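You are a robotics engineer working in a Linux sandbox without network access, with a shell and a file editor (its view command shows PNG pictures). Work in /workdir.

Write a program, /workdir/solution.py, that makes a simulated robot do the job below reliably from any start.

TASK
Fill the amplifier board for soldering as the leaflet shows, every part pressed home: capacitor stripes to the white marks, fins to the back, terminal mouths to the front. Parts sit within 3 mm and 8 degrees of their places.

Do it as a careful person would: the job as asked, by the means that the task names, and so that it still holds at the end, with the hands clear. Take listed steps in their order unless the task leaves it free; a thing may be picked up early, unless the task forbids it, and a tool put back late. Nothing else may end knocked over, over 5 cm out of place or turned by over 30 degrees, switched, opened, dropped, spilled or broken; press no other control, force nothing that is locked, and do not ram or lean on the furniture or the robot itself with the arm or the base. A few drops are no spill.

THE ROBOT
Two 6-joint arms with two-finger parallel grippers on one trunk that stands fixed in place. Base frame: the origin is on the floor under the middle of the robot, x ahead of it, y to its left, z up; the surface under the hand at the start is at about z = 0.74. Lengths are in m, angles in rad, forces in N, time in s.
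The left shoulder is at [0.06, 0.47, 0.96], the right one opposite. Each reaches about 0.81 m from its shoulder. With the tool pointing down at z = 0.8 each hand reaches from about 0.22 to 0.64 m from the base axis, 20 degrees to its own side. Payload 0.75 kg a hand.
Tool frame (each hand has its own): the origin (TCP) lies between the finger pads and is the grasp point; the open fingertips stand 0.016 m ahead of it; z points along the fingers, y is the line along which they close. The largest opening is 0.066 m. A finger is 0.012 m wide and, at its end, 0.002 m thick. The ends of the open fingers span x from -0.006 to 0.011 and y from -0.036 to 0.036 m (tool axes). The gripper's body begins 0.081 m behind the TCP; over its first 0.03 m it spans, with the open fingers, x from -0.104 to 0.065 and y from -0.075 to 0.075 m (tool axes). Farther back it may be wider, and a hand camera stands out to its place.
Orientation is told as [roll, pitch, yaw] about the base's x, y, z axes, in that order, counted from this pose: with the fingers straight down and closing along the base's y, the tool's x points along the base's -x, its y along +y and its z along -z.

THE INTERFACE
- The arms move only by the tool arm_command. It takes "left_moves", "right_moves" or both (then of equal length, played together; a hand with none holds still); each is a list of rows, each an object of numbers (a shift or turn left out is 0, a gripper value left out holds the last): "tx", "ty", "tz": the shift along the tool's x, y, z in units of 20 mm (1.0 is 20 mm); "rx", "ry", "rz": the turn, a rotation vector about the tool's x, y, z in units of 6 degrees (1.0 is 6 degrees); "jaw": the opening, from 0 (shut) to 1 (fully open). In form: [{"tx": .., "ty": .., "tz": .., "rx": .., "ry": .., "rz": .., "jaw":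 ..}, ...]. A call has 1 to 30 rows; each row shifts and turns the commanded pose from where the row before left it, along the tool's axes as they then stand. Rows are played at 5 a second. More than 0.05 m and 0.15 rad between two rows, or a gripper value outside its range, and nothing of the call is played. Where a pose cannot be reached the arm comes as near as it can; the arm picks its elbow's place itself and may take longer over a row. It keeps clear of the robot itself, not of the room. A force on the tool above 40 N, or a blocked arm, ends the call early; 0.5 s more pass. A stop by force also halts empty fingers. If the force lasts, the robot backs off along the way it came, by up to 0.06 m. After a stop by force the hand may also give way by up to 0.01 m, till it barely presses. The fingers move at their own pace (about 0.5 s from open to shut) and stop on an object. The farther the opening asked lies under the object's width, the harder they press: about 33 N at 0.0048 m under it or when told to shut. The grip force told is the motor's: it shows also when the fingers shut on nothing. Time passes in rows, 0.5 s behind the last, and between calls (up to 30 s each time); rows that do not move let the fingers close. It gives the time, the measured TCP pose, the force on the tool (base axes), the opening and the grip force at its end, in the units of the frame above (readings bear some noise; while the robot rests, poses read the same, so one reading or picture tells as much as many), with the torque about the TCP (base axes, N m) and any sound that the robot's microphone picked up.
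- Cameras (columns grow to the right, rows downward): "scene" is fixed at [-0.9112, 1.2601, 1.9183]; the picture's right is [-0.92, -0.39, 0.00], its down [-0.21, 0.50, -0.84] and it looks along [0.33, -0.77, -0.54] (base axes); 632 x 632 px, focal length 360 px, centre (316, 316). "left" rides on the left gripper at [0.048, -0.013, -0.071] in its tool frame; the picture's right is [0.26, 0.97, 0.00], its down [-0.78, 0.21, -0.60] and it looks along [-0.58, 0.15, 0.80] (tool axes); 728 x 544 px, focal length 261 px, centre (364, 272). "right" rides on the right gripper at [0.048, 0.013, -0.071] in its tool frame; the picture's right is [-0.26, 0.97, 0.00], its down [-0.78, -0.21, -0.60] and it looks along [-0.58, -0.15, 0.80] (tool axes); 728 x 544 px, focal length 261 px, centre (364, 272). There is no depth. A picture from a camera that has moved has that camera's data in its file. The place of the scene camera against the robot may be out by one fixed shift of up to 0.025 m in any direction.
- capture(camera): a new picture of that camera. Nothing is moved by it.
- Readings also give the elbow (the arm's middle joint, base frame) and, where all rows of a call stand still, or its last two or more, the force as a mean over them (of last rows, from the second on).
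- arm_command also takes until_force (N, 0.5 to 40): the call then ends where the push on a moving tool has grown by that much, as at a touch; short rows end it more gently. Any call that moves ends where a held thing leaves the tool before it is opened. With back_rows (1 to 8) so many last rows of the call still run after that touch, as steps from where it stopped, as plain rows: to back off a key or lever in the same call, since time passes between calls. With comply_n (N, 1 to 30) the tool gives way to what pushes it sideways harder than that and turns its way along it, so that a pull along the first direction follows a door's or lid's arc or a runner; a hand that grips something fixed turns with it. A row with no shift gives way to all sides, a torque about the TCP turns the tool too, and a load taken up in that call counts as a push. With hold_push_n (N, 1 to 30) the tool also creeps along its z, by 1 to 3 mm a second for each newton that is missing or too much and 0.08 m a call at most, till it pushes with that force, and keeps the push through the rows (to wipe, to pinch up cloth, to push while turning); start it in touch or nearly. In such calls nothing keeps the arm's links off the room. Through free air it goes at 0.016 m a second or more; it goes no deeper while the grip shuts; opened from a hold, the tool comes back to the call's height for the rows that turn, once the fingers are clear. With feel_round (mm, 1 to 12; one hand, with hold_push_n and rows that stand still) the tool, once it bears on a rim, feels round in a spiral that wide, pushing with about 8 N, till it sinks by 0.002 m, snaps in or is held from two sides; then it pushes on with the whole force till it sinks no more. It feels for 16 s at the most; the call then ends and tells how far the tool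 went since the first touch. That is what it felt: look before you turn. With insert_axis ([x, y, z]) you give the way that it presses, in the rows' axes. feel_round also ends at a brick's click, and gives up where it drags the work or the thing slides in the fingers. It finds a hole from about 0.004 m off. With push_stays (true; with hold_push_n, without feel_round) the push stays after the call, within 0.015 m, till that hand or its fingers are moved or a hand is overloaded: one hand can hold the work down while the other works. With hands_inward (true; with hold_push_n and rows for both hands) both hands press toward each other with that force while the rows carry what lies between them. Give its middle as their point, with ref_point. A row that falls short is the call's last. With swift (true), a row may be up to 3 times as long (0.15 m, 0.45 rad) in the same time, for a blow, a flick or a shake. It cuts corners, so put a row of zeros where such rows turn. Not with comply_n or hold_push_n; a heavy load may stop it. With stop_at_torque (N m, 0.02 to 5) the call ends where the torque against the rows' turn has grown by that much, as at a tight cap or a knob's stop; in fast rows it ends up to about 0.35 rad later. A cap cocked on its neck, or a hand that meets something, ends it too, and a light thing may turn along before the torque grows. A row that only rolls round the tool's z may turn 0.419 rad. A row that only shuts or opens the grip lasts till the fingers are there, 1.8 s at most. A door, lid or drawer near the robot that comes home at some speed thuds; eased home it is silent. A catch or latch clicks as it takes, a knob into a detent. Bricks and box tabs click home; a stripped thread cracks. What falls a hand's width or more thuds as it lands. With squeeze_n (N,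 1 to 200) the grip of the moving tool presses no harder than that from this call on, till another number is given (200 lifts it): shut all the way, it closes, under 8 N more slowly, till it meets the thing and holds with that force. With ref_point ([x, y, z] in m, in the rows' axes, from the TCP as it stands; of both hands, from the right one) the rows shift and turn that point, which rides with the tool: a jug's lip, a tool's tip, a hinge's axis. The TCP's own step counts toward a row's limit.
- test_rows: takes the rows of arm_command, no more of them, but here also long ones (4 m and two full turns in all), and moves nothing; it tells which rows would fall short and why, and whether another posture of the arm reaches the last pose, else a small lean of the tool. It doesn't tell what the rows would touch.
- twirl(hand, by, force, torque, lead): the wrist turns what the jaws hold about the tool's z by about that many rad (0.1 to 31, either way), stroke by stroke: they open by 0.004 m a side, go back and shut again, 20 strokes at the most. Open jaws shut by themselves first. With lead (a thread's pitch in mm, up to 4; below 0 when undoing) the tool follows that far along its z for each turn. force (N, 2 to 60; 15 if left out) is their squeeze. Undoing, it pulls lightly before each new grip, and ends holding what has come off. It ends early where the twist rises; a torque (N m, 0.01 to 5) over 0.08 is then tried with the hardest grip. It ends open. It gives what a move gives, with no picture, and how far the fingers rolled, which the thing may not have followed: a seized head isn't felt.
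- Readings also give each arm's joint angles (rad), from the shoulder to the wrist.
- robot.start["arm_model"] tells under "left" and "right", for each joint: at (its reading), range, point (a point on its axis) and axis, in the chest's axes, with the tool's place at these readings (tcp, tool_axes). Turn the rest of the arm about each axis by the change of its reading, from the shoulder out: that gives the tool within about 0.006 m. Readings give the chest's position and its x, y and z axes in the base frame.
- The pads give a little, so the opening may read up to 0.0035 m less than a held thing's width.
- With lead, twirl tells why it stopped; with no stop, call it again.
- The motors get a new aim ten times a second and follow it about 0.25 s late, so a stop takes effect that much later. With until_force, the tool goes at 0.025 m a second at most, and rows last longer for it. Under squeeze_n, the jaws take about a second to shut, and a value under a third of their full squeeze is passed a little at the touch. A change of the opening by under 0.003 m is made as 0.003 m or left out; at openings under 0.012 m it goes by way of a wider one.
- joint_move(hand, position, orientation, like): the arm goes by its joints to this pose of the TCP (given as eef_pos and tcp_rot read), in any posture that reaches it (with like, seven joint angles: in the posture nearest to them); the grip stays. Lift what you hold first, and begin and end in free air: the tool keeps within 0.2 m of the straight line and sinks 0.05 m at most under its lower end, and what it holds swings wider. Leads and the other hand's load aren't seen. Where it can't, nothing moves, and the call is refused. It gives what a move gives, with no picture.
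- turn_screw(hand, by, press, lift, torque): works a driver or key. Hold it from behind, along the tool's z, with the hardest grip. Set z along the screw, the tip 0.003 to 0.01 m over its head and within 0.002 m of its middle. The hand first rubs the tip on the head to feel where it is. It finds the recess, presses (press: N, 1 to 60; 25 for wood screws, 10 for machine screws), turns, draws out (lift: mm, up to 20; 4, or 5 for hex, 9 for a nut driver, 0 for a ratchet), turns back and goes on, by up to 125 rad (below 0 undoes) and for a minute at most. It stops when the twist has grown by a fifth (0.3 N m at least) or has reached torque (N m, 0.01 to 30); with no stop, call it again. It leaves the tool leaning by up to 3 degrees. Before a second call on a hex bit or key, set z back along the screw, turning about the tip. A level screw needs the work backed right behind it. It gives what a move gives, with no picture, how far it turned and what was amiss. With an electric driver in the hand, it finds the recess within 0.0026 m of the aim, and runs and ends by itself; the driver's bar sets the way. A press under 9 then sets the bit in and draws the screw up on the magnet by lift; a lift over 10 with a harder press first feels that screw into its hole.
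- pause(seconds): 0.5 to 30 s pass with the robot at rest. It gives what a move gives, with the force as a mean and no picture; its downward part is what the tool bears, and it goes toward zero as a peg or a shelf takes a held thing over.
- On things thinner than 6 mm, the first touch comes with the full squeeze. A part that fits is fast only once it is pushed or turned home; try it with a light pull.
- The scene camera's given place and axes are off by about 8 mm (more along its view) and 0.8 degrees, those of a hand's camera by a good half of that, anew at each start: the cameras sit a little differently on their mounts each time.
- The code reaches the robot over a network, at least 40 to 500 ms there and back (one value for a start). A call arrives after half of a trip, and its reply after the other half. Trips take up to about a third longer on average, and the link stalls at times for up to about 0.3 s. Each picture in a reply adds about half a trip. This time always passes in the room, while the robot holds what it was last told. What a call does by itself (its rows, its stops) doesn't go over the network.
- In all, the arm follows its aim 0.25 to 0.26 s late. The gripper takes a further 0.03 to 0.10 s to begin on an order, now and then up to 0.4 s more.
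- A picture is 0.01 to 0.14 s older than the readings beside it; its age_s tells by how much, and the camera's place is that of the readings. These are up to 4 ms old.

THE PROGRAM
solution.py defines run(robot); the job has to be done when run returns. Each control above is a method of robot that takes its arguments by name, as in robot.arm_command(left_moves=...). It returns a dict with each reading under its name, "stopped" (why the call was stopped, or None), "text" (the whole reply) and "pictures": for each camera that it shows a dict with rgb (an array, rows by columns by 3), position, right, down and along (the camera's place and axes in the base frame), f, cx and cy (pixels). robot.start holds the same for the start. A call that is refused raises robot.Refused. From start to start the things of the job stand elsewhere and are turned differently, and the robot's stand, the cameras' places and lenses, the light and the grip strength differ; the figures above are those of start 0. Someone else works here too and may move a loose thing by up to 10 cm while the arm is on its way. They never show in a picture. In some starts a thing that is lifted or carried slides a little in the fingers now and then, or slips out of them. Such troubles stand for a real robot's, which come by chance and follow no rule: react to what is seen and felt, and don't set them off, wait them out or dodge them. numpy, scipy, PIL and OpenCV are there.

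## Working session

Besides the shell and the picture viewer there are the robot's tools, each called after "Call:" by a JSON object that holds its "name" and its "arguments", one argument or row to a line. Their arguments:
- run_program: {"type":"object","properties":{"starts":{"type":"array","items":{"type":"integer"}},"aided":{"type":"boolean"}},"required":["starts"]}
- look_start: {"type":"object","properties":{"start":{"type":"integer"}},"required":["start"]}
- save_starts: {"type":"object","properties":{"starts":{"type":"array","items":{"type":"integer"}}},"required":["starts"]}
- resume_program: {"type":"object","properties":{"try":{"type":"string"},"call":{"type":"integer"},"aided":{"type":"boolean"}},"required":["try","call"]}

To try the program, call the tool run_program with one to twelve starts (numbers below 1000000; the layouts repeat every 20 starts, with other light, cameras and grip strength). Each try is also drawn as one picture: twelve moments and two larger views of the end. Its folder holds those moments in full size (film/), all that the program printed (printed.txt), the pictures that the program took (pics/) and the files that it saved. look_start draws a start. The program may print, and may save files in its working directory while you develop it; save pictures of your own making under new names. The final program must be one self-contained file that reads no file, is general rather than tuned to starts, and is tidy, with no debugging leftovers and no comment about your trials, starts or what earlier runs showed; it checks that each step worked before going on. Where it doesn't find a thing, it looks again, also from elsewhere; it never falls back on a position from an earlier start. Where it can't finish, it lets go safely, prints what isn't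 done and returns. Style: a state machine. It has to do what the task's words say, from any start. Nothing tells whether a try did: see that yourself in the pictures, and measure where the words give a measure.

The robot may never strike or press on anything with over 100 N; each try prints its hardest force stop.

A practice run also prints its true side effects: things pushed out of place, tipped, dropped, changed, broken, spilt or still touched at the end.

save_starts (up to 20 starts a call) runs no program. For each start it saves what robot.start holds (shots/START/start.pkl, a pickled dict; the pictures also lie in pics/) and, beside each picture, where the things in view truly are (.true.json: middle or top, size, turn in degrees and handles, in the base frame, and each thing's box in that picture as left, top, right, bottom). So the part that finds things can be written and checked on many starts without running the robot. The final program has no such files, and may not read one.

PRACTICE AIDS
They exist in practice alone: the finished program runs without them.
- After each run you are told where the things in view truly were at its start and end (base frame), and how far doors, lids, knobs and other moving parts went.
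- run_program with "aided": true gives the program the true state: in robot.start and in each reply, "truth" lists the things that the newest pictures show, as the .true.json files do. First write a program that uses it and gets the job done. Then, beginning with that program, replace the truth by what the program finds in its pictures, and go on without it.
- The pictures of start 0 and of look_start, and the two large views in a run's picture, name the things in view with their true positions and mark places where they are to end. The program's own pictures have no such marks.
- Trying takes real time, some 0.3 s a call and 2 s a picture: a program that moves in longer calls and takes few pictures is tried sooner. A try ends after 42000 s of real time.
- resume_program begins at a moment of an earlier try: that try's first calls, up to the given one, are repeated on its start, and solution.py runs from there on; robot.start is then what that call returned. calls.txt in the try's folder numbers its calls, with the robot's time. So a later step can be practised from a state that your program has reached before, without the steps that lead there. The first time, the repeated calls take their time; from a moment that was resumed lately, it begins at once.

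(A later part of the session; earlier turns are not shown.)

```bash
cd /workdir/dev && cat src/80_job.py
```

```text
# ---------------------------------------------------------------- the job

class State(Enum):
    SURVEY = auto()         # find the tray and the board, and learn how the arms truly move
    STOCK = auto()          # find the parts
    SEARCH = auto()         # find a part that has fallen
    CHOOSE = auto()         # plan the next carry
    EXAMINE = auto()        # make sure which way round a part stands
    APPROACH = auto()       # look at the part from close by
    GRASP = auto()
    CARRY = auto()
    SET_DOWN = auto()       # on the tray, for a new grip
    INSERT = auto()         # set the pins into their holes
    PRESS = auto()
    RELEASE = auto()
    PUSH = auto()           # with the fingertips, where the grip couldn't press the part home
    RECOVER = auto()
    LAY_DOWN = auto()       # let go of a part that no seat takes
    INSPECT = auto()
    FINISH = auto()
    DONE = auto()


class Job:
    """The state machine. Each state is the method of its name and returns the next state."""
    TRIES = 8           # failures after which a place is left as it is
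    PATIENCE = 25       # troubles without progress after which the job is given up
    STARTED = 4.2 * MM  # a part that stands no higher over its seat has its pins in the holes
    GRIP_FORCES, PUSH_FORCES = (5, 10, 14, 18, 22, 26), (5, 10, 15, 19, 23, 26, 29, 32)

    def __init__(self, robot):
        self.scene = Scene(robot)
        self.workers = [Worker(self.scene, arm) for arm in self.scene.arms]
        self.places = [Place(*place) for step in LEAFLET for place in step]
        self.place, self.worker, self.errand = self.places[0], self.workers[0], None
        self.missing = []       # the parts that are still to be searched for, as their kinds and their last known places
        self.stocktakes = self.inspections = self.troubles = 0

    def run(self):
        state = State.SURVEY
        while state is not State.DONE:
            try:
                state = getattr(self, state.name.lower())()
            except (Trouble, self.scene.robot.Refused, np.linalg.LinAlgError) as trouble:
                print(f"{state.name.lower()}: {trouble}")
                state = self.after_trouble(state)
        left = [place.kind.name for place in self.places if not place.home]
        print(f"Not pressed home: {', '.join(left)}." if left else "All parts are pressed home.")

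    def after_trouble(self, state):
        self.troubles += 1
        self.place.failures += state is not State.INSPECT
        if state is State.FINISH:
            return State.DONE
        if self.troubles < self.PATIENCE and state is not State.SURVEY:
            return State.RECOVER
        return State.LAY_DOWN if self.worker.held and state is not State.LAY_DOWN else State.FINISH

    def use(self, arm):
        """Make this arm the one at work; the other one stands by."""
        for worker in self.workers:
            if worker.arm is not arm:
                worker.stand_by()
        self.worker = self.workers[self.scene.arms.index(arm)]
        return self.worker

    def arms_from(self, point):
        """Both arms, the one nearer to a point first."""
        return sorted(self.scene.arms, key=lambda arm: np.linalg.norm(arm.shoulder - point))

    def loose_parts(self, kind):
        seated = [place.part for place in self.places]
        return [part for part in self.scene.parts if part.kind is kind and part not in seated]

    def open_places(self):
        return [place for place in self.places if not place.home and place.failures < self.TRIES]

    def forget(self, part):
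        """A part isn't where it was thought to be."""
        self.scene.parts.remove(part)
        self.missing.append((part.kind, part.where[:3, 3]))
        for place in self.places:
            if place.part is part:
                place.part, place.home = None, False

    # finding things

    def survey(self):
        scene = self.scene
        for arm in scene.arms:
            worker, side = self.use(arm), arm.side
            worker.find_fixtures()
            for x, y, z, heading, lean, opening in ((-15, 200, 150, 0, 10, 66), (-45, 100, 120, -25, 20, 40), (-5, 0, 120, -40, 42, 20),
                                                    (-85, 30, 120, -50, 20, 66), (-45, 140, 120, -90, 0, 66), (-15, 280, 120, 60, 0, 40)):
                if worker.visit(scene.tray.frame, mm(x, side * y, z), side * heading, lean, opening * MM):
                    scene.look(arm, fingers=True)
        scene.calibration.settle()
        return State.STOCK

    def stock(self):
        scene = self.scene
        x, y, heading = ((0, 0, 0), (-20, 35, 15), (15, -30, -20))[self.stocktakes % 3]
        self.stocktakes += 1
        found = []
        for arm in sorted(scene.arms, key=lambda arm: arm is not self.worker.arm):
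            worker, side, views = self.use(arm), arm.side, []
            for row, along in ((-100, 315), (-40, 315), (20, 315), (20, 245), (-40, 245), (-100, 245), (-120, 60)):
                if worker.visit(scene.tray.frame, mm(row + x, side * (along + y), 103), side * heading):
                    views.append(worker.look())
            found += scene.find_parts(views, side)
        scene.take_stock(found)
        if self.stocktakes > 1 and scene.lacking(self.place.kind) > 0:
            self.missing.append((self.place.kind, self.worker.arm.tool[:3, 3]))
        return State.CHOOSE

    def search(self):
        """Look the tray over, one half after the other, and go round whatever doesn't belong there."""
        scene, (kind, last_seen), views, checked = self.scene, self.missing.pop(), [], []
        for arm, least in zip(self.arms_from(last_seen), (0.1, 0.03)):
            views += self.use(arm).look_over_tray()
            for point in suspects(scene, views, least):
                if all(np.linalg.norm(point - other) > 10 * MM for other in checked):
                    checked.append(point)
                    where = find_fallen(scene, self.use(self.arms_from(point)[0]).look_round(point), kind, point)
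                    if where is not None:
                        self.adopt(kind, where)
                        return State.CHOOSE
        return State.CHOOSE

    def adopt(self, kind, where):
        """Note a part that was found again. It has fallen, unless it stands in a slot or in its holes."""
        scene = self.scene
        in_slot = kind is not FUSE and where[2, 2] > np.cos(5 * DEG) and (inv(scene.tray.frame) @ where)[2, 3] < (Tray.TOP + 2) * MM
        free = (place for place in self.places if place.kind is kind and place.part is None)
        place = next((place for place in free if place.height_of(inv(scene.board.frame) @ where) < self.STARTED), None)
        if place:
            place.part = Part(kind, scene.board, where, SURE)
        scene.parts.append(place.part if place else Part(kind, scene.tray, where, fallen=not in_slot))

    def look_closely(self, part, doubt=STANDING):
        """Look at a part from the front until it is seen and its way round is sure. Returns whether it is seen."""
        worker = self.use(self.arms_from(part.where[:3, 3])[0])
        seen = False
        for x, y, heading in ((-15, 0, 0), (-40, 20, -20), (-5, -20, 25)):
            if worker.visit(pose(part.where[:3, 3]), mm(x, y * worker.arm.side, 75), heading * worker.arm.side, 20):
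                seen |= worker.spot(part, doubt)
            if seen and not part.in_doubt:
                break
        return seen

    def examine(self):
        part = self.errand.part
        if not self.look_closely(part):
            self.forget(part)
            raise Trouble(f"the {part.kind.name} isn't where it was")
        if part.in_doubt:
            raise Trouble(f"it isn't clear which way round the {part.kind.name} stands")
        return State.CHOOSE

    # one part's way

    def choose(self):
        if self.missing:
            return State.SEARCH
        if not self.open_places():
            return State.INSPECT
        place = self.place = self.open_places()[0]
        if place.part:
            return State.PUSH
        parts = self.loose_parts(place.kind)
        places = [other for other in self.open_places() if other.kind is place.kind and other.part is None]
        plans = [Rescuer(self.scene, part).plan for part in parts if part.fallen]
        plans.append(partial(next_errand, self.scene, places, [part for part in parts if not part.fallen]))
        if place.failures >= self.TRIES / 2:        # a fallen part comes first, but it mustn't use up the tries of this place
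            plans.reverse()
        self.errand = next(filter(None, (plan() for plan in plans)), None)
        if self.errand is None:
            place.failures += 3
            return State.STOCK if self.scene.lacking(place.kind) > 0 else State.CHOOSE
        return State.EXAMINE if self.errand.part.in_doubt else State.APPROACH

    def approach(self):
        part, grip, worker = self.errand.part, self.errand.grip, self.use(self.errand.arm)
        planned = apply(part.where, part.kind.middle)
        worker.travel(raised(part.where @ grip.tool, self.hover()), self.planner().widest_opening(worker.arm, grip))
        seen = worker.spot(part, LEANING if part.fallen else STANDING) or self.look_closely(part)
        if not seen or part.fallen and np.linalg.norm(apply(part.where, part.kind.middle) - planned) > 3 * MM:      # it may have rolled on
            self.forget(part)
            raise Trouble(f"the {part.kind.name} isn't where it was")
        step = difference(raised(part.where @ grip.tool, self.hover()), worker.arm.tool)
        if np.linalg.norm(step[:3]) > 20 * MM or np.linalg.norm(step[3:]) > 10 * DEG or part.in_doubt:
            self.place.failures += 1
            return State.CHOOSE
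        return State.GRASP

    def planner(self):
        return Planner(self.scene, self.errand.part)

    def hover(self):
        return self.planner().hover(self.errand.grip)

    def grasp(self):
        part, grip, worker, arm = self.errand.part, self.errand.grip, self.worker, self.errand.arm
        part.failed_grips.append(grip)      # until it has worked
        goal, top = part.where @ grip.tool, part.top_over(apply(grip.tool, Hand.PAD))
        worker.trim(raised(goal, top + 19 * MM), Hand.PAD, 1.5 * MM, 4 * MM)
        if top > 8 * MM:
            worker.go(raised(goal, top - 4 * MM), 6 * MM)
            if worker.miss(goal, Hand.PAD)[2] > top + 2 * MM:
                raise Trouble(f"a finger stands on the {part.kind.name}")
        worker.go(goal, 6 * MM)
        miss = worker.trim(goal, Hand.PAD, 1.0 * MM, 1.5 * MM)
        if np.hypot(*miss[:2]) > 2.5 * MM or miss[2] > 3 * MM:
            raise Trouble(f"the fingers don't get down to the {part.kind.name}")
        arm.play([], 0, still=1)
        if not -5 * MM < arm.gap - grip.width < 2 * MM or arm.gap < 2 * MM:
            raise Trouble(f"the fingers don't hold the {part.kind.name} as planned")
        worker.gap_at_grasp = max(arm.gap, grip.width - 1.4 * MM)
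        part.give(arm, part.where)
        part.relative[1, 3] -= apply(part.relative, apply(grip.tool, Hand.PAD))[1]      # the fingers have centred it
        if part is self.place.part:
            return State.PRESS
        worker.doubt_hold(0.8 * MM, 2 * DEG)
        worker.rise(12 * MM, 4 * MM)
        worker.rise(self.hover() - 12 * MM)
        self.check_grip()
        return State.CARRY

    def true_grip(self):
        return Grip(inv(self.errand.part.relative), self.errand.arm.gap + 1 * MM)

    def check_grip(self):
        """Look how the part is held. For the board it has to be seen, and held so that the hand has room there."""
        errand = self.errand
        seen = self.worker.check_held()
        if errand.fixture is self.scene.board and not seen:
            raise Trouble(f"the {errand.part.kind.name} isn't seen between the fingers")
        tight = errand.fixture is self.scene.board and errand.part.kind is not FUSE
        if self.planner().room(errand.arm, self.true_grip(), errand.goal) < (-0.5 if tight else -3) * MM:
            raise Trouble(f"the {errand.part.kind.name} is held so that the hand has no room at its seat")

    def carry(self):
        errand = self.errand
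        self.worker.travel(raised(errand.goal @ inv(errand.part.relative), self.hover()))
        self.check_grip()
        return State.INSERT if errand.fixture is self.scene.board else State.SET_DOWN

    def land(self, aim, leeway):
        """Look at the part just over its seat, twice where its hold is in doubt, and land it in the pose that aim() gives."""
        errand, worker = self.errand, self.worker
        for height in mm(12, 20, 12):
            worker.go(raised(aim() @ inv(errand.part.relative), errand.part.kind.depth + height), 8 * MM)
            self.check_grip()
            if len(worker.views) > 1:
                break
        worker.land_held(aim(), leeway)

    def set_down(self):
        errand, part = self.errand, self.errand.part
        rest, lying = errand.seat.copy(), errand.seat[2, 2] < 0.5
        rest[0, 3] = max(rest[0, 3], Tray.FRONT * MM)
        for low_enough in mm(2.5, 2.5, 3, 3.5, 4) * (2 if lying or part.kind is FUSE else 1):
            self.land(lambda: errand.goal, mm(0.8, 0.8) if lying else mm(0.65, 3))
            if self.worker.sink(errand.fixture.frame @ rest) < low_enough:
                part.give(errand.fixture, errand.fixture.frame @ rest)
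                part.set_downs += 1
                if part.fallen and not lying:
                    part.fallen, part.facing, part.set_downs = False, 0.0, 0
                return State.RELEASE
            self.worker.doubt_hold(1.5 * MM, 3 * DEG)
        raise Trouble(f"the {part.kind.name} doesn't go into its slot")

    def landing(self):
        """The pose that this try's landing aims at. A fuse comes down one end first, short of that clip's end stop."""
        errand, tool = self.errand, self.errand.arm.tool
        closing, (across, along) = unit(tool[:3, 1] * (1, 1, 0)), errand.part.kind.landings[errand.landings]
        if errand.part.kind is not FUSE:
            return pose(across * np.cross(closing, EZ) + along * closing) @ errand.goal
        slope = errand.part.where[2, 1]
        high = np.sign(slope if abs(slope) > 3 * DEG else errand.goal[:3, 1] @ tool[:3, 2])
        low_end, tilt = mm(0, -18.8 * high, 0), rot(high * np.clip(abs(slope), 6 * DEG, 9 * DEG) * EX)
        return pose(along * closing) @ errand.goal @ pose(low_end + across * high * EY, tilt) @ pose(-low_end)

    def insert(self):
        errand = self.errand
        if errand.landings == len(errand.part.kind.landings):
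            errand.part.facing = 0.0
            raise Trouble(f"the {errand.part.kind.name} doesn't go in")
        self.land(self.landing, errand.part.kind.leeway)
        return State.PRESS

    def slide_fuse(self):
        """Slide the fuse's low end against its stop. Returns the seat as it is felt, and the way toward that stop."""
        part, goal = self.errand.part, self.errand.goal
        way = -np.sign(part.where[2, 1]) * goal[:3, 1]
        self.worker.slide(way * (FUSE.landings[self.errand.landings, 0] + 1.2 * MM), 0)
        middle = apply(part.where, 5 * MM * EZ)
        part.give(self.errand.arm, pose(middle - 5 * MM * EZ, goal[:3, :3]))       # it will swing level
        return pose(way * ((middle - goal[:3, 3]) @ way)) @ goal, way

    def press(self):
        """Press the part in between the fingers."""
        errand, worker, place, board = self.errand, self.worker, self.place, self.scene.board
        part, arm = errand.part, errand.arm
        forces = [force for force in self.GRIP_FORCES if force <= errand.grip.firmness]
        arm.sounds = ""
        goal, way = self.slide_fuse() if part.kind is FUSE else (self.landing(), np.zeros(3))
        gave_way = worker.press(goal, forces, 1.2 * MM * way, arm.snapped)
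        errand.landings += 1
        if not arm.snapped():
            part.give(arm, raised(part.where, max(1 * MM - (inv(errand.goal) @ part.where)[2, 3], 0)))     # the fingers may have slid down on it
            worker.doubt_hold(2 * MM, 4 * DEG)
            seen_in = worker.check_held() and place.height_of(inv(board.frame) @ part.where) < self.STARTED
            if gave_way and (seen_in or part.kind is FUSE or worker.sticks()):
                place.part = part
        if arm.snapped():
            self.note_home(part, errand.seat)
        elif place.part is part:
            place.failures += 1
            part.give(board, part.where)
        return State.RELEASE if place.part is part else State.INSERT

    def note_home(self, part, seat):
        self.place.part, self.place.home, self.troubles = part, True, 0
        part.give(self.scene.board, self.scene.board.frame @ seat)

    def release(self):
        part, worker = self.errand.part, self.worker
        part.failed_grips.clear()
        worker.open()
        worker.rise(self.hover())
        self.check_standing(part, LEANING if self.place.part is part else STANDING)
        return State.CHOOSE

    def check_standing(self, part, doubt):
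        """Look whether a part stands where it was left."""
        if not self.worker.spot(part, doubt) and not self.look_closely(part, doubt) and not self.place.home:
            self.forget(part)
            raise Trouble(f"the {part.kind.name} isn't seen where it was left")

    def check_seated(self, goal):
        """Look how the part sits in its place."""
        part = self.place.part
        if part.kind is FUSE:
            part.give(part.holder, raised(goal, 2 * MM))
        self.check_standing(part, CLIPPED if part.kind is FUSE else LEANING)

    def push(self):
        """Push a part home that stands in its holes: by turns with the fingertips on its top and with a new grip."""
        place, part, board = self.place, self.place.part, self.scene.board
        seat, by_grip = place.seat_for(part.relative), place.pushes % 3 == (0 if part.kind is TRANSISTOR else 2)
        place.pushes += 1
        if by_grip and part.kind is FUSE:       # it has to be lifted off the end stop
            place.part = None
            return State.CHOOSE
        goal, planner = board.frame @ seat, Planner(self.scene, part)
        options = planner.options(upright_grips(part.kind) if by_grip else pushes(part.kind), [goal], PRESS_SPARE)
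        if not options:
            raise Trouble(f"the fingers can't get at the {part.kind.name}")
        _, arm, grip, _ = options[min(2 * (place.pushes - 1), len(options) - 1)]
        self.errand, worker = Errand(part, arm, grip, board, seat), self.use(arm)
        worker.travel(raised(goal @ grip.tool, self.hover()), planner.widest_opening(arm, grip) if by_grip else grip.opening)
        self.check_seated(goal)
        if by_grip:
            part.give(board, raised(goal, np.clip((inv(goal) @ part.where)[2, 3], 0, part.kind.depth)))        # the fingers will set it upright
            return State.GRASP
        arm.sounds = ""
        if part.kind is FUSE and abs(part.where[2, 1]) > 2 * DEG:       # its high end may lie on the stop
            worker.touch(raised(goal @ grip.tool, 1 * MM))
            worker.slide(-3 * MM * np.sign(part.where[2, 1]) * goal[:3, 1], 1)
        force = worker.push(goal @ grip.tool, self.PUSH_FORCES, (apply(part.where, part.kind.top) - apply(goal, part.kind.top)) * (1, 1, 0), arm.snapped)
        worker.rise(self.hover())
        if arm.snapped():
            self.note_home(part, seat)
        self.check_seated(goal)
        if not place.home and (force < 26 or place.height_of(part.relative) > 0.8 * MM):
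            raise Trouble(f"the {part.kind.name} isn't home")
        self.note_home(part, seat)
        return State.CHOOSE

    # when things go wrong

    def recover(self):
        """Get clear, find the tray and the board again if they are lost, and bring a held part back to the tray."""
        worker, scene = self.worker, self.scene
        worker.arm.play([], still=2)
        if worker.held and worker.arm.gap < 2 * MM:
            self.forget(worker.held)
        if worker.held and worker.held is self.place.part:      # pulling it out would tear the board from its holder
            worker.held.give(scene.board, worker.held.where)
        if not worker.held:
            worker.open()
        worker.get_clear()
        if scene.tray.lost or scene.board.lost:
            worker.find_fixtures()
        if not worker.held:
            return State.CHOOSE
        if self.place.failures > self.TRIES + 2:
            return State.LAY_DOWN
        errand = Planner(scene, worker.held).way_back(worker.arm, self.true_grip())
        self.errand = errand or self.errand
        return State.CARRY if errand else State.LAY_DOWN

    def lay_down(self):
        """Lower the held part onto a bare stretch of the tray and let go."""
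        worker, tray = self.worker, self.scene.tray.frame
        part, arm = worker.held, worker.arm
        if not worker.visit(tray, mm(-115, arm.side * 130, 90)):
            raise Trouble("there is no place to lay the part down")
        lowest = min(apply(part.where, part.kind.skin)[:, 2].min(), apply(arm.tool, Hand.TIP)[2])
        worker.rise(tray[2, 3] - lowest)
        self.forget(part)
        worker.open()
        worker.get_clear()
        return State.CHOOSE if self.troubles < self.PATIENCE else State.FINISH

    # the end

    def inspect(self):
        """Look the board over; what isn't seen home is taken up again."""
        scene, views = self.scene, []
        self.inspections += 1
        if self.inspections > 3:
            return State.FINISH
        for arm in sorted(scene.arms, key=lambda arm: arm is not self.worker.arm):
            worker = self.use(arm)
            for x, y, heading in ((-50, 120, 0), (10, 100, -20), (-40, 40, -20)):
                if worker.visit(scene.board.frame, mm(x, arm.side * y, 85), arm.side * heading, 20):
                    views.append(worker.look())
        for place in self.places:
            part = place.part
            if self.inspections == 1:       # a second chance, now that the tray is clear
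                place.failures = min(place.failures, self.TRIES // 2)
            if part and not (scene.spot(scene.nearest_views(views, part.where), part, LEANING) and place.height_of(part.relative) < 2.5 * MM):
                part.give(scene.board, scene.board.frame @ place.seat_for(part.relative))
                if not self.look_closely(part, LEANING):
                    self.forget(part)
                elif place.height_of(part.relative) > 2.5 * MM:
                    place.home = False
        return State.CHOOSE if self.open_places() else State.FINISH

    def finish(self):
        for worker in self.workers:
            worker.stand_by()
        return State.DONE


def run(robot):
    Job(robot).run()
```

```bash
cd /workdir/dev && cat src/70_hands.py
```

```text
# ---------------------------------------------------------------- moving among the things

class Trouble(Exception):
    """A step didn't work."""


class Worker:
    """The moves of one arm among the things on the bench."""
    ROOM = 15 * MM          # kept to all things on the way
    GRIP_MOMENT = 0.04      # N m that a part bears without swinging between the fingers

    def __init__(self, scene, arm):
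        self.scene, self.arm, self.gap_at_grasp, self.strained = scene, arm, 0.0, False
        self.hold, self.views = None, []        # how the part was thought to be held, with its doubt, and the views of it since

    @property
    def held(self):
        return next((part for part in self.scene.parts if part.holder is self.arm), None)

    def travel(self, goal, opening=None, obstacles=None):
        """Go to a pose in free air, over whatever stands between."""
        arm, part = self.arm, self.held
        end = arm.posture(goal)
        if end is None:
            raise Trouble("a pose is out of reach")
        points = Hand.points(arm.mount, max(arm.gap, opening or 0))
        if part:
            points = np.vstack([points, apply(part.relative, part.kind.skin)])
        obstacles = obstacles or self.scene.obstacles(part)
        for lift in (0, 0.05, 0.1, 0.16, 0.24):
            rise = lift * np.eye(6)[1]
            path = arm.sweep(arm.joints - rise, end - rise)
            if all(clearance(apply(arm.tool_at(joints), points), obstacles, self.ROOM) >= self.ROOM for joints in path[:-1]):
                break
        if lift:
            path = arm.sweep(arm.joints, arm.joints - rise) + path + arm.sweep(end - rise, end)
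        if not arm.follow(path, opening, still=2):
            raise Trouble("the arm was stopped on its way")
        if np.linalg.norm(self.miss(goal, Hand.PAD)) > 15 * MM and not arm.touches():       # the robot's aim has parted from the one kept here
            arm.aim = arm.aim + arm.joints - end
            self.go(goal)

    def visit(self, frame, place, heading=0, lean=0, opening=Hand.OPENING):
        """Bring the hand to a place in a frame, leaning further if its reach asks for that. Returns whether it got there."""
        goals = (frame @ pose(place, hand_axes(heading, lean + more)) for more in (0, 10, -10, 20, 30))
        goal = next((goal for goal in goals if self.arm.posture(goal) is not None), None)
        if goal is not None:
            self.travel(goal, None if self.held else opening)
        return goal is not None

    def look_over_tray(self):
        """Pictures of all that lies on this arm's half of the tray, behind the board and on the bench in front."""
        side = self.arm.side
        lookouts = ((-230, 320, 130, 0, 0), (-120, 340, 130, 10, 0), (-10, 340, 130, 10, 10), (60, 260, 130, -10, 25), (-50, 230, 130, -20, 0),
                    (-150, 190, 130, 0, 0), (-230, 120, 130, -10, 0), (-140, 70, 130, -10, 0), (-30, 110, 160, -20, 10), (20, 20, 160, -30, 25),
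                    (70, 190, 140, -75, 15))
        return [self.look() for x, y, z, heading, lean in lookouts if self.visit(self.scene.tray.frame, mm(x, side * y, z), side * heading, lean)]

    def look_round(self, point):
        """Pictures of a thing at this point from all sides that the arm can get to, each from as near as there is room."""
        arm, views, obstacles = self.arm, [], self.scene.obstacles() + [(pose(point), [Rod(25, -10, 20)])]
        ahead = np.degrees(np.arctan2(*(point - arm.shoulder)[1::-1]))
        for heading, lean in ((0, 0), (-80, 25), (-40, 38), (0, 42), (40, 38), (80, 25), (150, -35)):
            goals = (pose(point, rot(ahead * DEG * EZ) @ rot(-more * DEG * EY) @ hand_axes(heading, lean)) @ pose(-distance * EZ)
                     for distance in mm(60, 80, 105, 135) for more in (0, 12, 25))
            goal = next((goal for goal in goals if arm.posture(goal) is not None and
                         clearance(apply(goal, Hand.points(arm.mount, Hand.OPENING)), obstacles) > self.ROOM), None)
            if goal is not None:
                self.travel(goal, Hand.OPENING, obstacles)
                views.append(self.look())
        return views

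    def stand_by(self):
        """Get out of the other arm's way, well above the bench."""
        place = np.array([0.38, 0.42 * self.arm.side, BENCH + 0.26])
        if np.linalg.norm(self.arm.tool[:3, 3] - place) > 0.05:
            self.visit(np.eye(4), place)

    def find_fixtures(self):
        side = self.arm.side
        lookouts = ((0.47, 0.15, -20), (0.40, 0.05, -10), (0.45, 0.3, -35), (0.5, 0.0, 0), (0.35, 0.2, 10))
        if not any(self.visit(np.eye(4), (x, side * y, BENCH + 0.26), side * heading, 25) and self.scene.survey(self.arm) for x, y, heading in lookouts):
            raise Trouble("the tray and the board aren't found")

    def get_clear(self):
        """Rise until the fingers are over all things."""
        height = min(Board.LEVEL + 75 * MM - self.arm.tool[2, 3], 60 * MM)
        if height > 0:
            self.rise(height)

    def go(self, goal, stride=20 * MM, learn=True):
        """Go straight to a pose."""
        path = self.arm.line(goal, stride)
        if path is None:
            raise Trouble("a pose is out of reach")
        if not self.arm.follow(path, learn=learn):
            raise Trouble("the arm was stopped")

    def rise(self, height, stride=8 * MM):
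        """Go straight up; at the end of the arm's reach, by the shoulder alone."""
        arm = self.arm
        path = arm.line(raised(arm.tool, height), stride) or arm.sweep(arm.joints, arm.joints - 1.7 * height * np.eye(6)[1])
        if not arm.follow(path, learn=False):
            raise Trouble("the arm was stopped as it rose")

    def miss(self, goal, point):
        """How far a point of the tool is from where it is in the goal's pose."""
        return apply(self.arm.tool, point) - apply(goal, point)

    def trim(self, goal, point, across, along, tries=6):
        """Move until a point of the tool is within so much of its goal sideways, and no more than so much over it. Returns what is left."""
        for _ in range(tries):
            miss = self.miss(goal, point)
            if np.hypot(*miss[:2]) < across and miss[2] < along or self.arm.touches():
                break
            level = raised(goal, miss[2]) if miss[2] < along else goal
            if np.linalg.norm(self.miss(level, point)) > 6 * MM:
                self.go(level)
            elif not self.arm.follow([self.arm.creep(level, point)]):
                raise Trouble("the arm was stopped")
        return self.miss(goal, point)

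    def look(self):
        view = self.scene.look(self.arm)
        if self.scene.tray.lost or self.scene.board.lost:
            raise Trouble("the tray or the board isn't where it was")
        return view

    def spot(self, part, doubt=STANDING):
        return self.scene.spot([self.look()], part, doubt)

    def doubt_hold(self, slide, pivot):
        """Measure anew how the part is held; it may have slid and swung by about so much."""
        self.hold, self.views = self.swung(0, slide, pivot), []

    def swung(self, angle, slide, pivot):
        """The held part's pose in the hand after a swing about the closing line, and a doubt of it."""
        part = self.held
        relative = pose(Hand.PAD, rot(angle * EY)) @ pose(-Hand.PAD) @ part.relative
        slope = both(relative[:3, :3].T) @ lever(relative[:3, 3] - Hand.PAD)
        doubt = slope @ spread((slide, 0.4 * MM, slide), (1.5 * DEG, pivot, 1.5 * DEG)) @ slope.T + part.fallen * spread(0.4 * MM, 2 * DEG)
        may_have_rolled = part.kind.round and (part.fallen or self.strained)
        return relative, doubt + may_have_rolled * spread(0, 8 * DEG * EZ)

    def fit_held(self, views, hold):
        """Fit the held part to views with different backgrounds. Returns how well the last view agrees with its pose, and that pose."""
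        part, (relative, doubt) = self.held, hold
        for view in views:
            view.camera = self.arm.tool @ self.arm.mount
        frame = self.scene.fit_part(views, part.kind, self.arm.tool @ relative, doubt, part, alike=True).frame
        return self.scene.fit_part(views[-1:], part.kind, frame, spread(0.1 * MM, 0.3 * DEG), part).agreement, frame

    def check_held(self):
        """Look how the part lies between the fingers. Returns whether it is seen."""
        arm, part = self.arm, self.held
        if arm.gap < 2 * MM:
            raise Trouble(f"the {part.kind.name} has left the fingers")
        if arm.gap < self.gap_at_grasp - 1.0 * MM and not part.kind.round:
            self.lay_flat(part)
            self.doubt_hold(2 * MM, 5 * DEG)
        view = self.look()
        agreement, frame = self.fit_held(self.views[-3:] + [view], self.hold)
        if agreement < 0.55 or self.strained:        # it may have slid
            holds = [self.swung(angle * DEG, 3 * MM, 5 * DEG) for angle in (0, -9, 9, -18, 18)]
            better, slid, hold = max((self.fit_held([view], hold) + (hold,) for hold in holds), key=lambda each: each[0])
            if better > agreement + 0.09:
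                agreement, frame, self.hold, self.views = better, slid, hold, []
        self.strained = False
        if agreement > SEEN:
            self.views.append(view)
            part.give(arm, frame)
        return agreement > SEEN

    def lay_flat(self, part):
        """The fingers have closed further, so the part has turned between them until its sides lie on the pads."""
        heading, middle, *_ = min(part.kind.holds[:2], key=lambda hold: abs(hold[2] * MM - self.arm.gap - 1 * MM))
        closing, middle = part.relative[1, :3], pose(mm(*middle, 0))
        turn = (np.arctan2(-closing[0], closing[1]) - heading * DEG + np.pi / 2) % np.pi - np.pi / 2
        part.relative = part.relative @ middle @ pose(axes=rot(turn * EZ)) @ inv(middle)
        self.gap_at_grasp = self.arm.gap

    def land(self, tool, point, height, leeway):
        """Lower a point of the tool to a height over its place in a pose, aiming off by how it missed before.

        leeway holds the misses that are allowed, as two vectors in its columns.
        """
        aim = tool
        for attempt in range(12):
            self.trim(raised(aim, height + 8 * MM), point, 0.8 * MM, 2.5 * MM, 4)
            self.go(raised(aim, height), 4 * MM, learn=False)
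            miss = self.miss(tool, point) * (1, 1, 0)
            if np.linalg.norm(np.linalg.pinv(leeway) @ miss) < 1 + 0.07 * attempt:
                return
            aim = pose(-0.45 * np.clip(miss, -1.5 * MM, 1.5 * MM)) @ aim
            self.go(raised(aim, height + 11 * MM), learn=False)
        raise Trouble("the hand can't be brought down where it is wanted")

    def land_held(self, goal, leeway):
        """Lower the held part until its feet touch, within a leeway along the x and y of its goal."""
        part = self.held
        self.land(goal @ inv(part.relative), apply(part.relative, part.kind.feet.mean(0)), part.kind.depth - 2 * MM, goal[:3, :2] * leeway)

    def sink(self, goal):
        """Lower the landed part onto a seat that takes no force. Returns the height that it was left at."""
        tool = goal @ inv(self.held.relative)
        self.go(raised(tool, -2 * MM), 3 * MM, learn=False)
        if self.miss(tool, Hand.PAD)[2] > 0:
            self.go(raised(tool, -3 * MM), 3 * MM, learn=False)
        return self.miss(tool, Hand.PAD)[2]

    def slide(self, way, bearing):
        """Slide a part by a vector, or until it meets something. bearing is the push down on it as a share of the push along."""
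        arm, start = self.arm, apply(self.arm.tool, Hand.PAD)
        for force in (1, 2, 3, 4, 4):
            arm.press(np.zeros(3), force * unit(way) - (1 + bearing * force) * EZ, apply(arm.tool, Hand.PAD), 2)
            if (apply(arm.tool, Hand.PAD) - start - way) @ way > 0:
                break

    def pressing(self, tool, point, forces, drag, feet=None):
        """Press a point of the tool down ever harder. After each step, yields the force and the point's height over its place in a pose.

        The point is kept over that place, which moves by drag once it bears on the part. A held part can swing about
        the fingers' closing line, so the hand is braced where it overhangs the part's feet.
        """
        arm, ahead, start = self.arm, unit(np.cross(tool[:3, 1], EZ)), apply(tool, point)
        overhang, tall = (0, 1) if feet is None else (np.clip(0, min((feet - start) @ ahead), max((feet - start) @ ahead)), (start - feet[0])[2])
        rest, bias, forces, waits = start, 0.0, list(forces), 3
        while forces:
            miss = apply(arm.tool, point) - rest
            bias = np.clip(bias - 700 * np.sign(miss @ ahead) * max(abs(miss @ ahead) - 0.5 * MM, 0), -3, 3)
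            brace = np.sign(overhang) * max(forces[0] * abs(overhang) - self.GRIP_MOMENT, 0) / tall
            shift = -np.r_[1.2 * miss[:2], np.clip(miss[2], 0, 2 * MM)]
            if not arm.press(shift, (brace + bias) * ahead - forces[0] * EZ, rest + miss, 2):
                return
            rest = start + drag
            miss = apply(arm.tool, point) - rest
            yield forces[0], miss[2]
            if np.hypot(*miss[:2]) > 3 * MM + np.linalg.norm(drag) or arm.force[2] > 34:
                return
            if abs(miss @ ahead) > 1.5 * MM and waits:
                waits -= 1
            else:
                forces.pop(0)

    def press(self, goal, forces, drag, done):
        """Press the landed part until done() holds, or it stands on its pins, or the fingers slide on it. Returns whether it gave way."""
        part, heights, blocked = self.held, [], True
        for force, height in self.pressing(goal @ inv(part.relative), Hand.PAD, forces, drag, apply(goal, part.kind.feet)):
            heights.append(height)
            blocked = height > part.kind.perch and heights[0] - height < 0.09 * MM * max(force - forces[0], 5)
            if done() or blocked and force > forces[0] or height < -2.5 * MM:
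                break
        self.ease()
        return not blocked

    def sticks(self):
        """Whether the held part withstands a light pull."""
        start = self.arm.tool
        self.rise(10 * MM, 3 * MM)
        stuck = self.miss(start, Hand.PAD)[2] < 2.5 * MM
        if stuck:
            self.ease()
        return stuck

    def touch(self, tool):
        """Set the fingertips on a part."""
        self.land(tool, Hand.TIP, 0.5 * MM, np.eye(3, 2) * 1.1 * MM)

    def push(self, tool, forces, aside, done):
        """Push a part whose top leans aside with the fingertips, which are to end at this pose, until done() holds. Returns the last force."""
        force, start = 0, pose(0.6 * aside) @ tool
        self.touch(start)
        for force, height in self.pressing(start, Hand.TIP, forces, -0.6 * aside):
            if done() or height < -4 * MM:
                break
        self.ease()
        return force

    def ease(self):
        """Stop pressing; the board may have crept meanwhile."""
        self.arm.press(np.zeros(3), -1e-6 * EZ, apply(self.arm.tool, Hand.PAD), 2)
        self.scene.board.doubt(1 * MM, 0.3 * DEG)
        self.strained = True

    def open(self):
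        self.arm.play([], max(self.arm.gap + PLAY_ROUND_PART + 1 * MM, 14 * MM), still=1)
```

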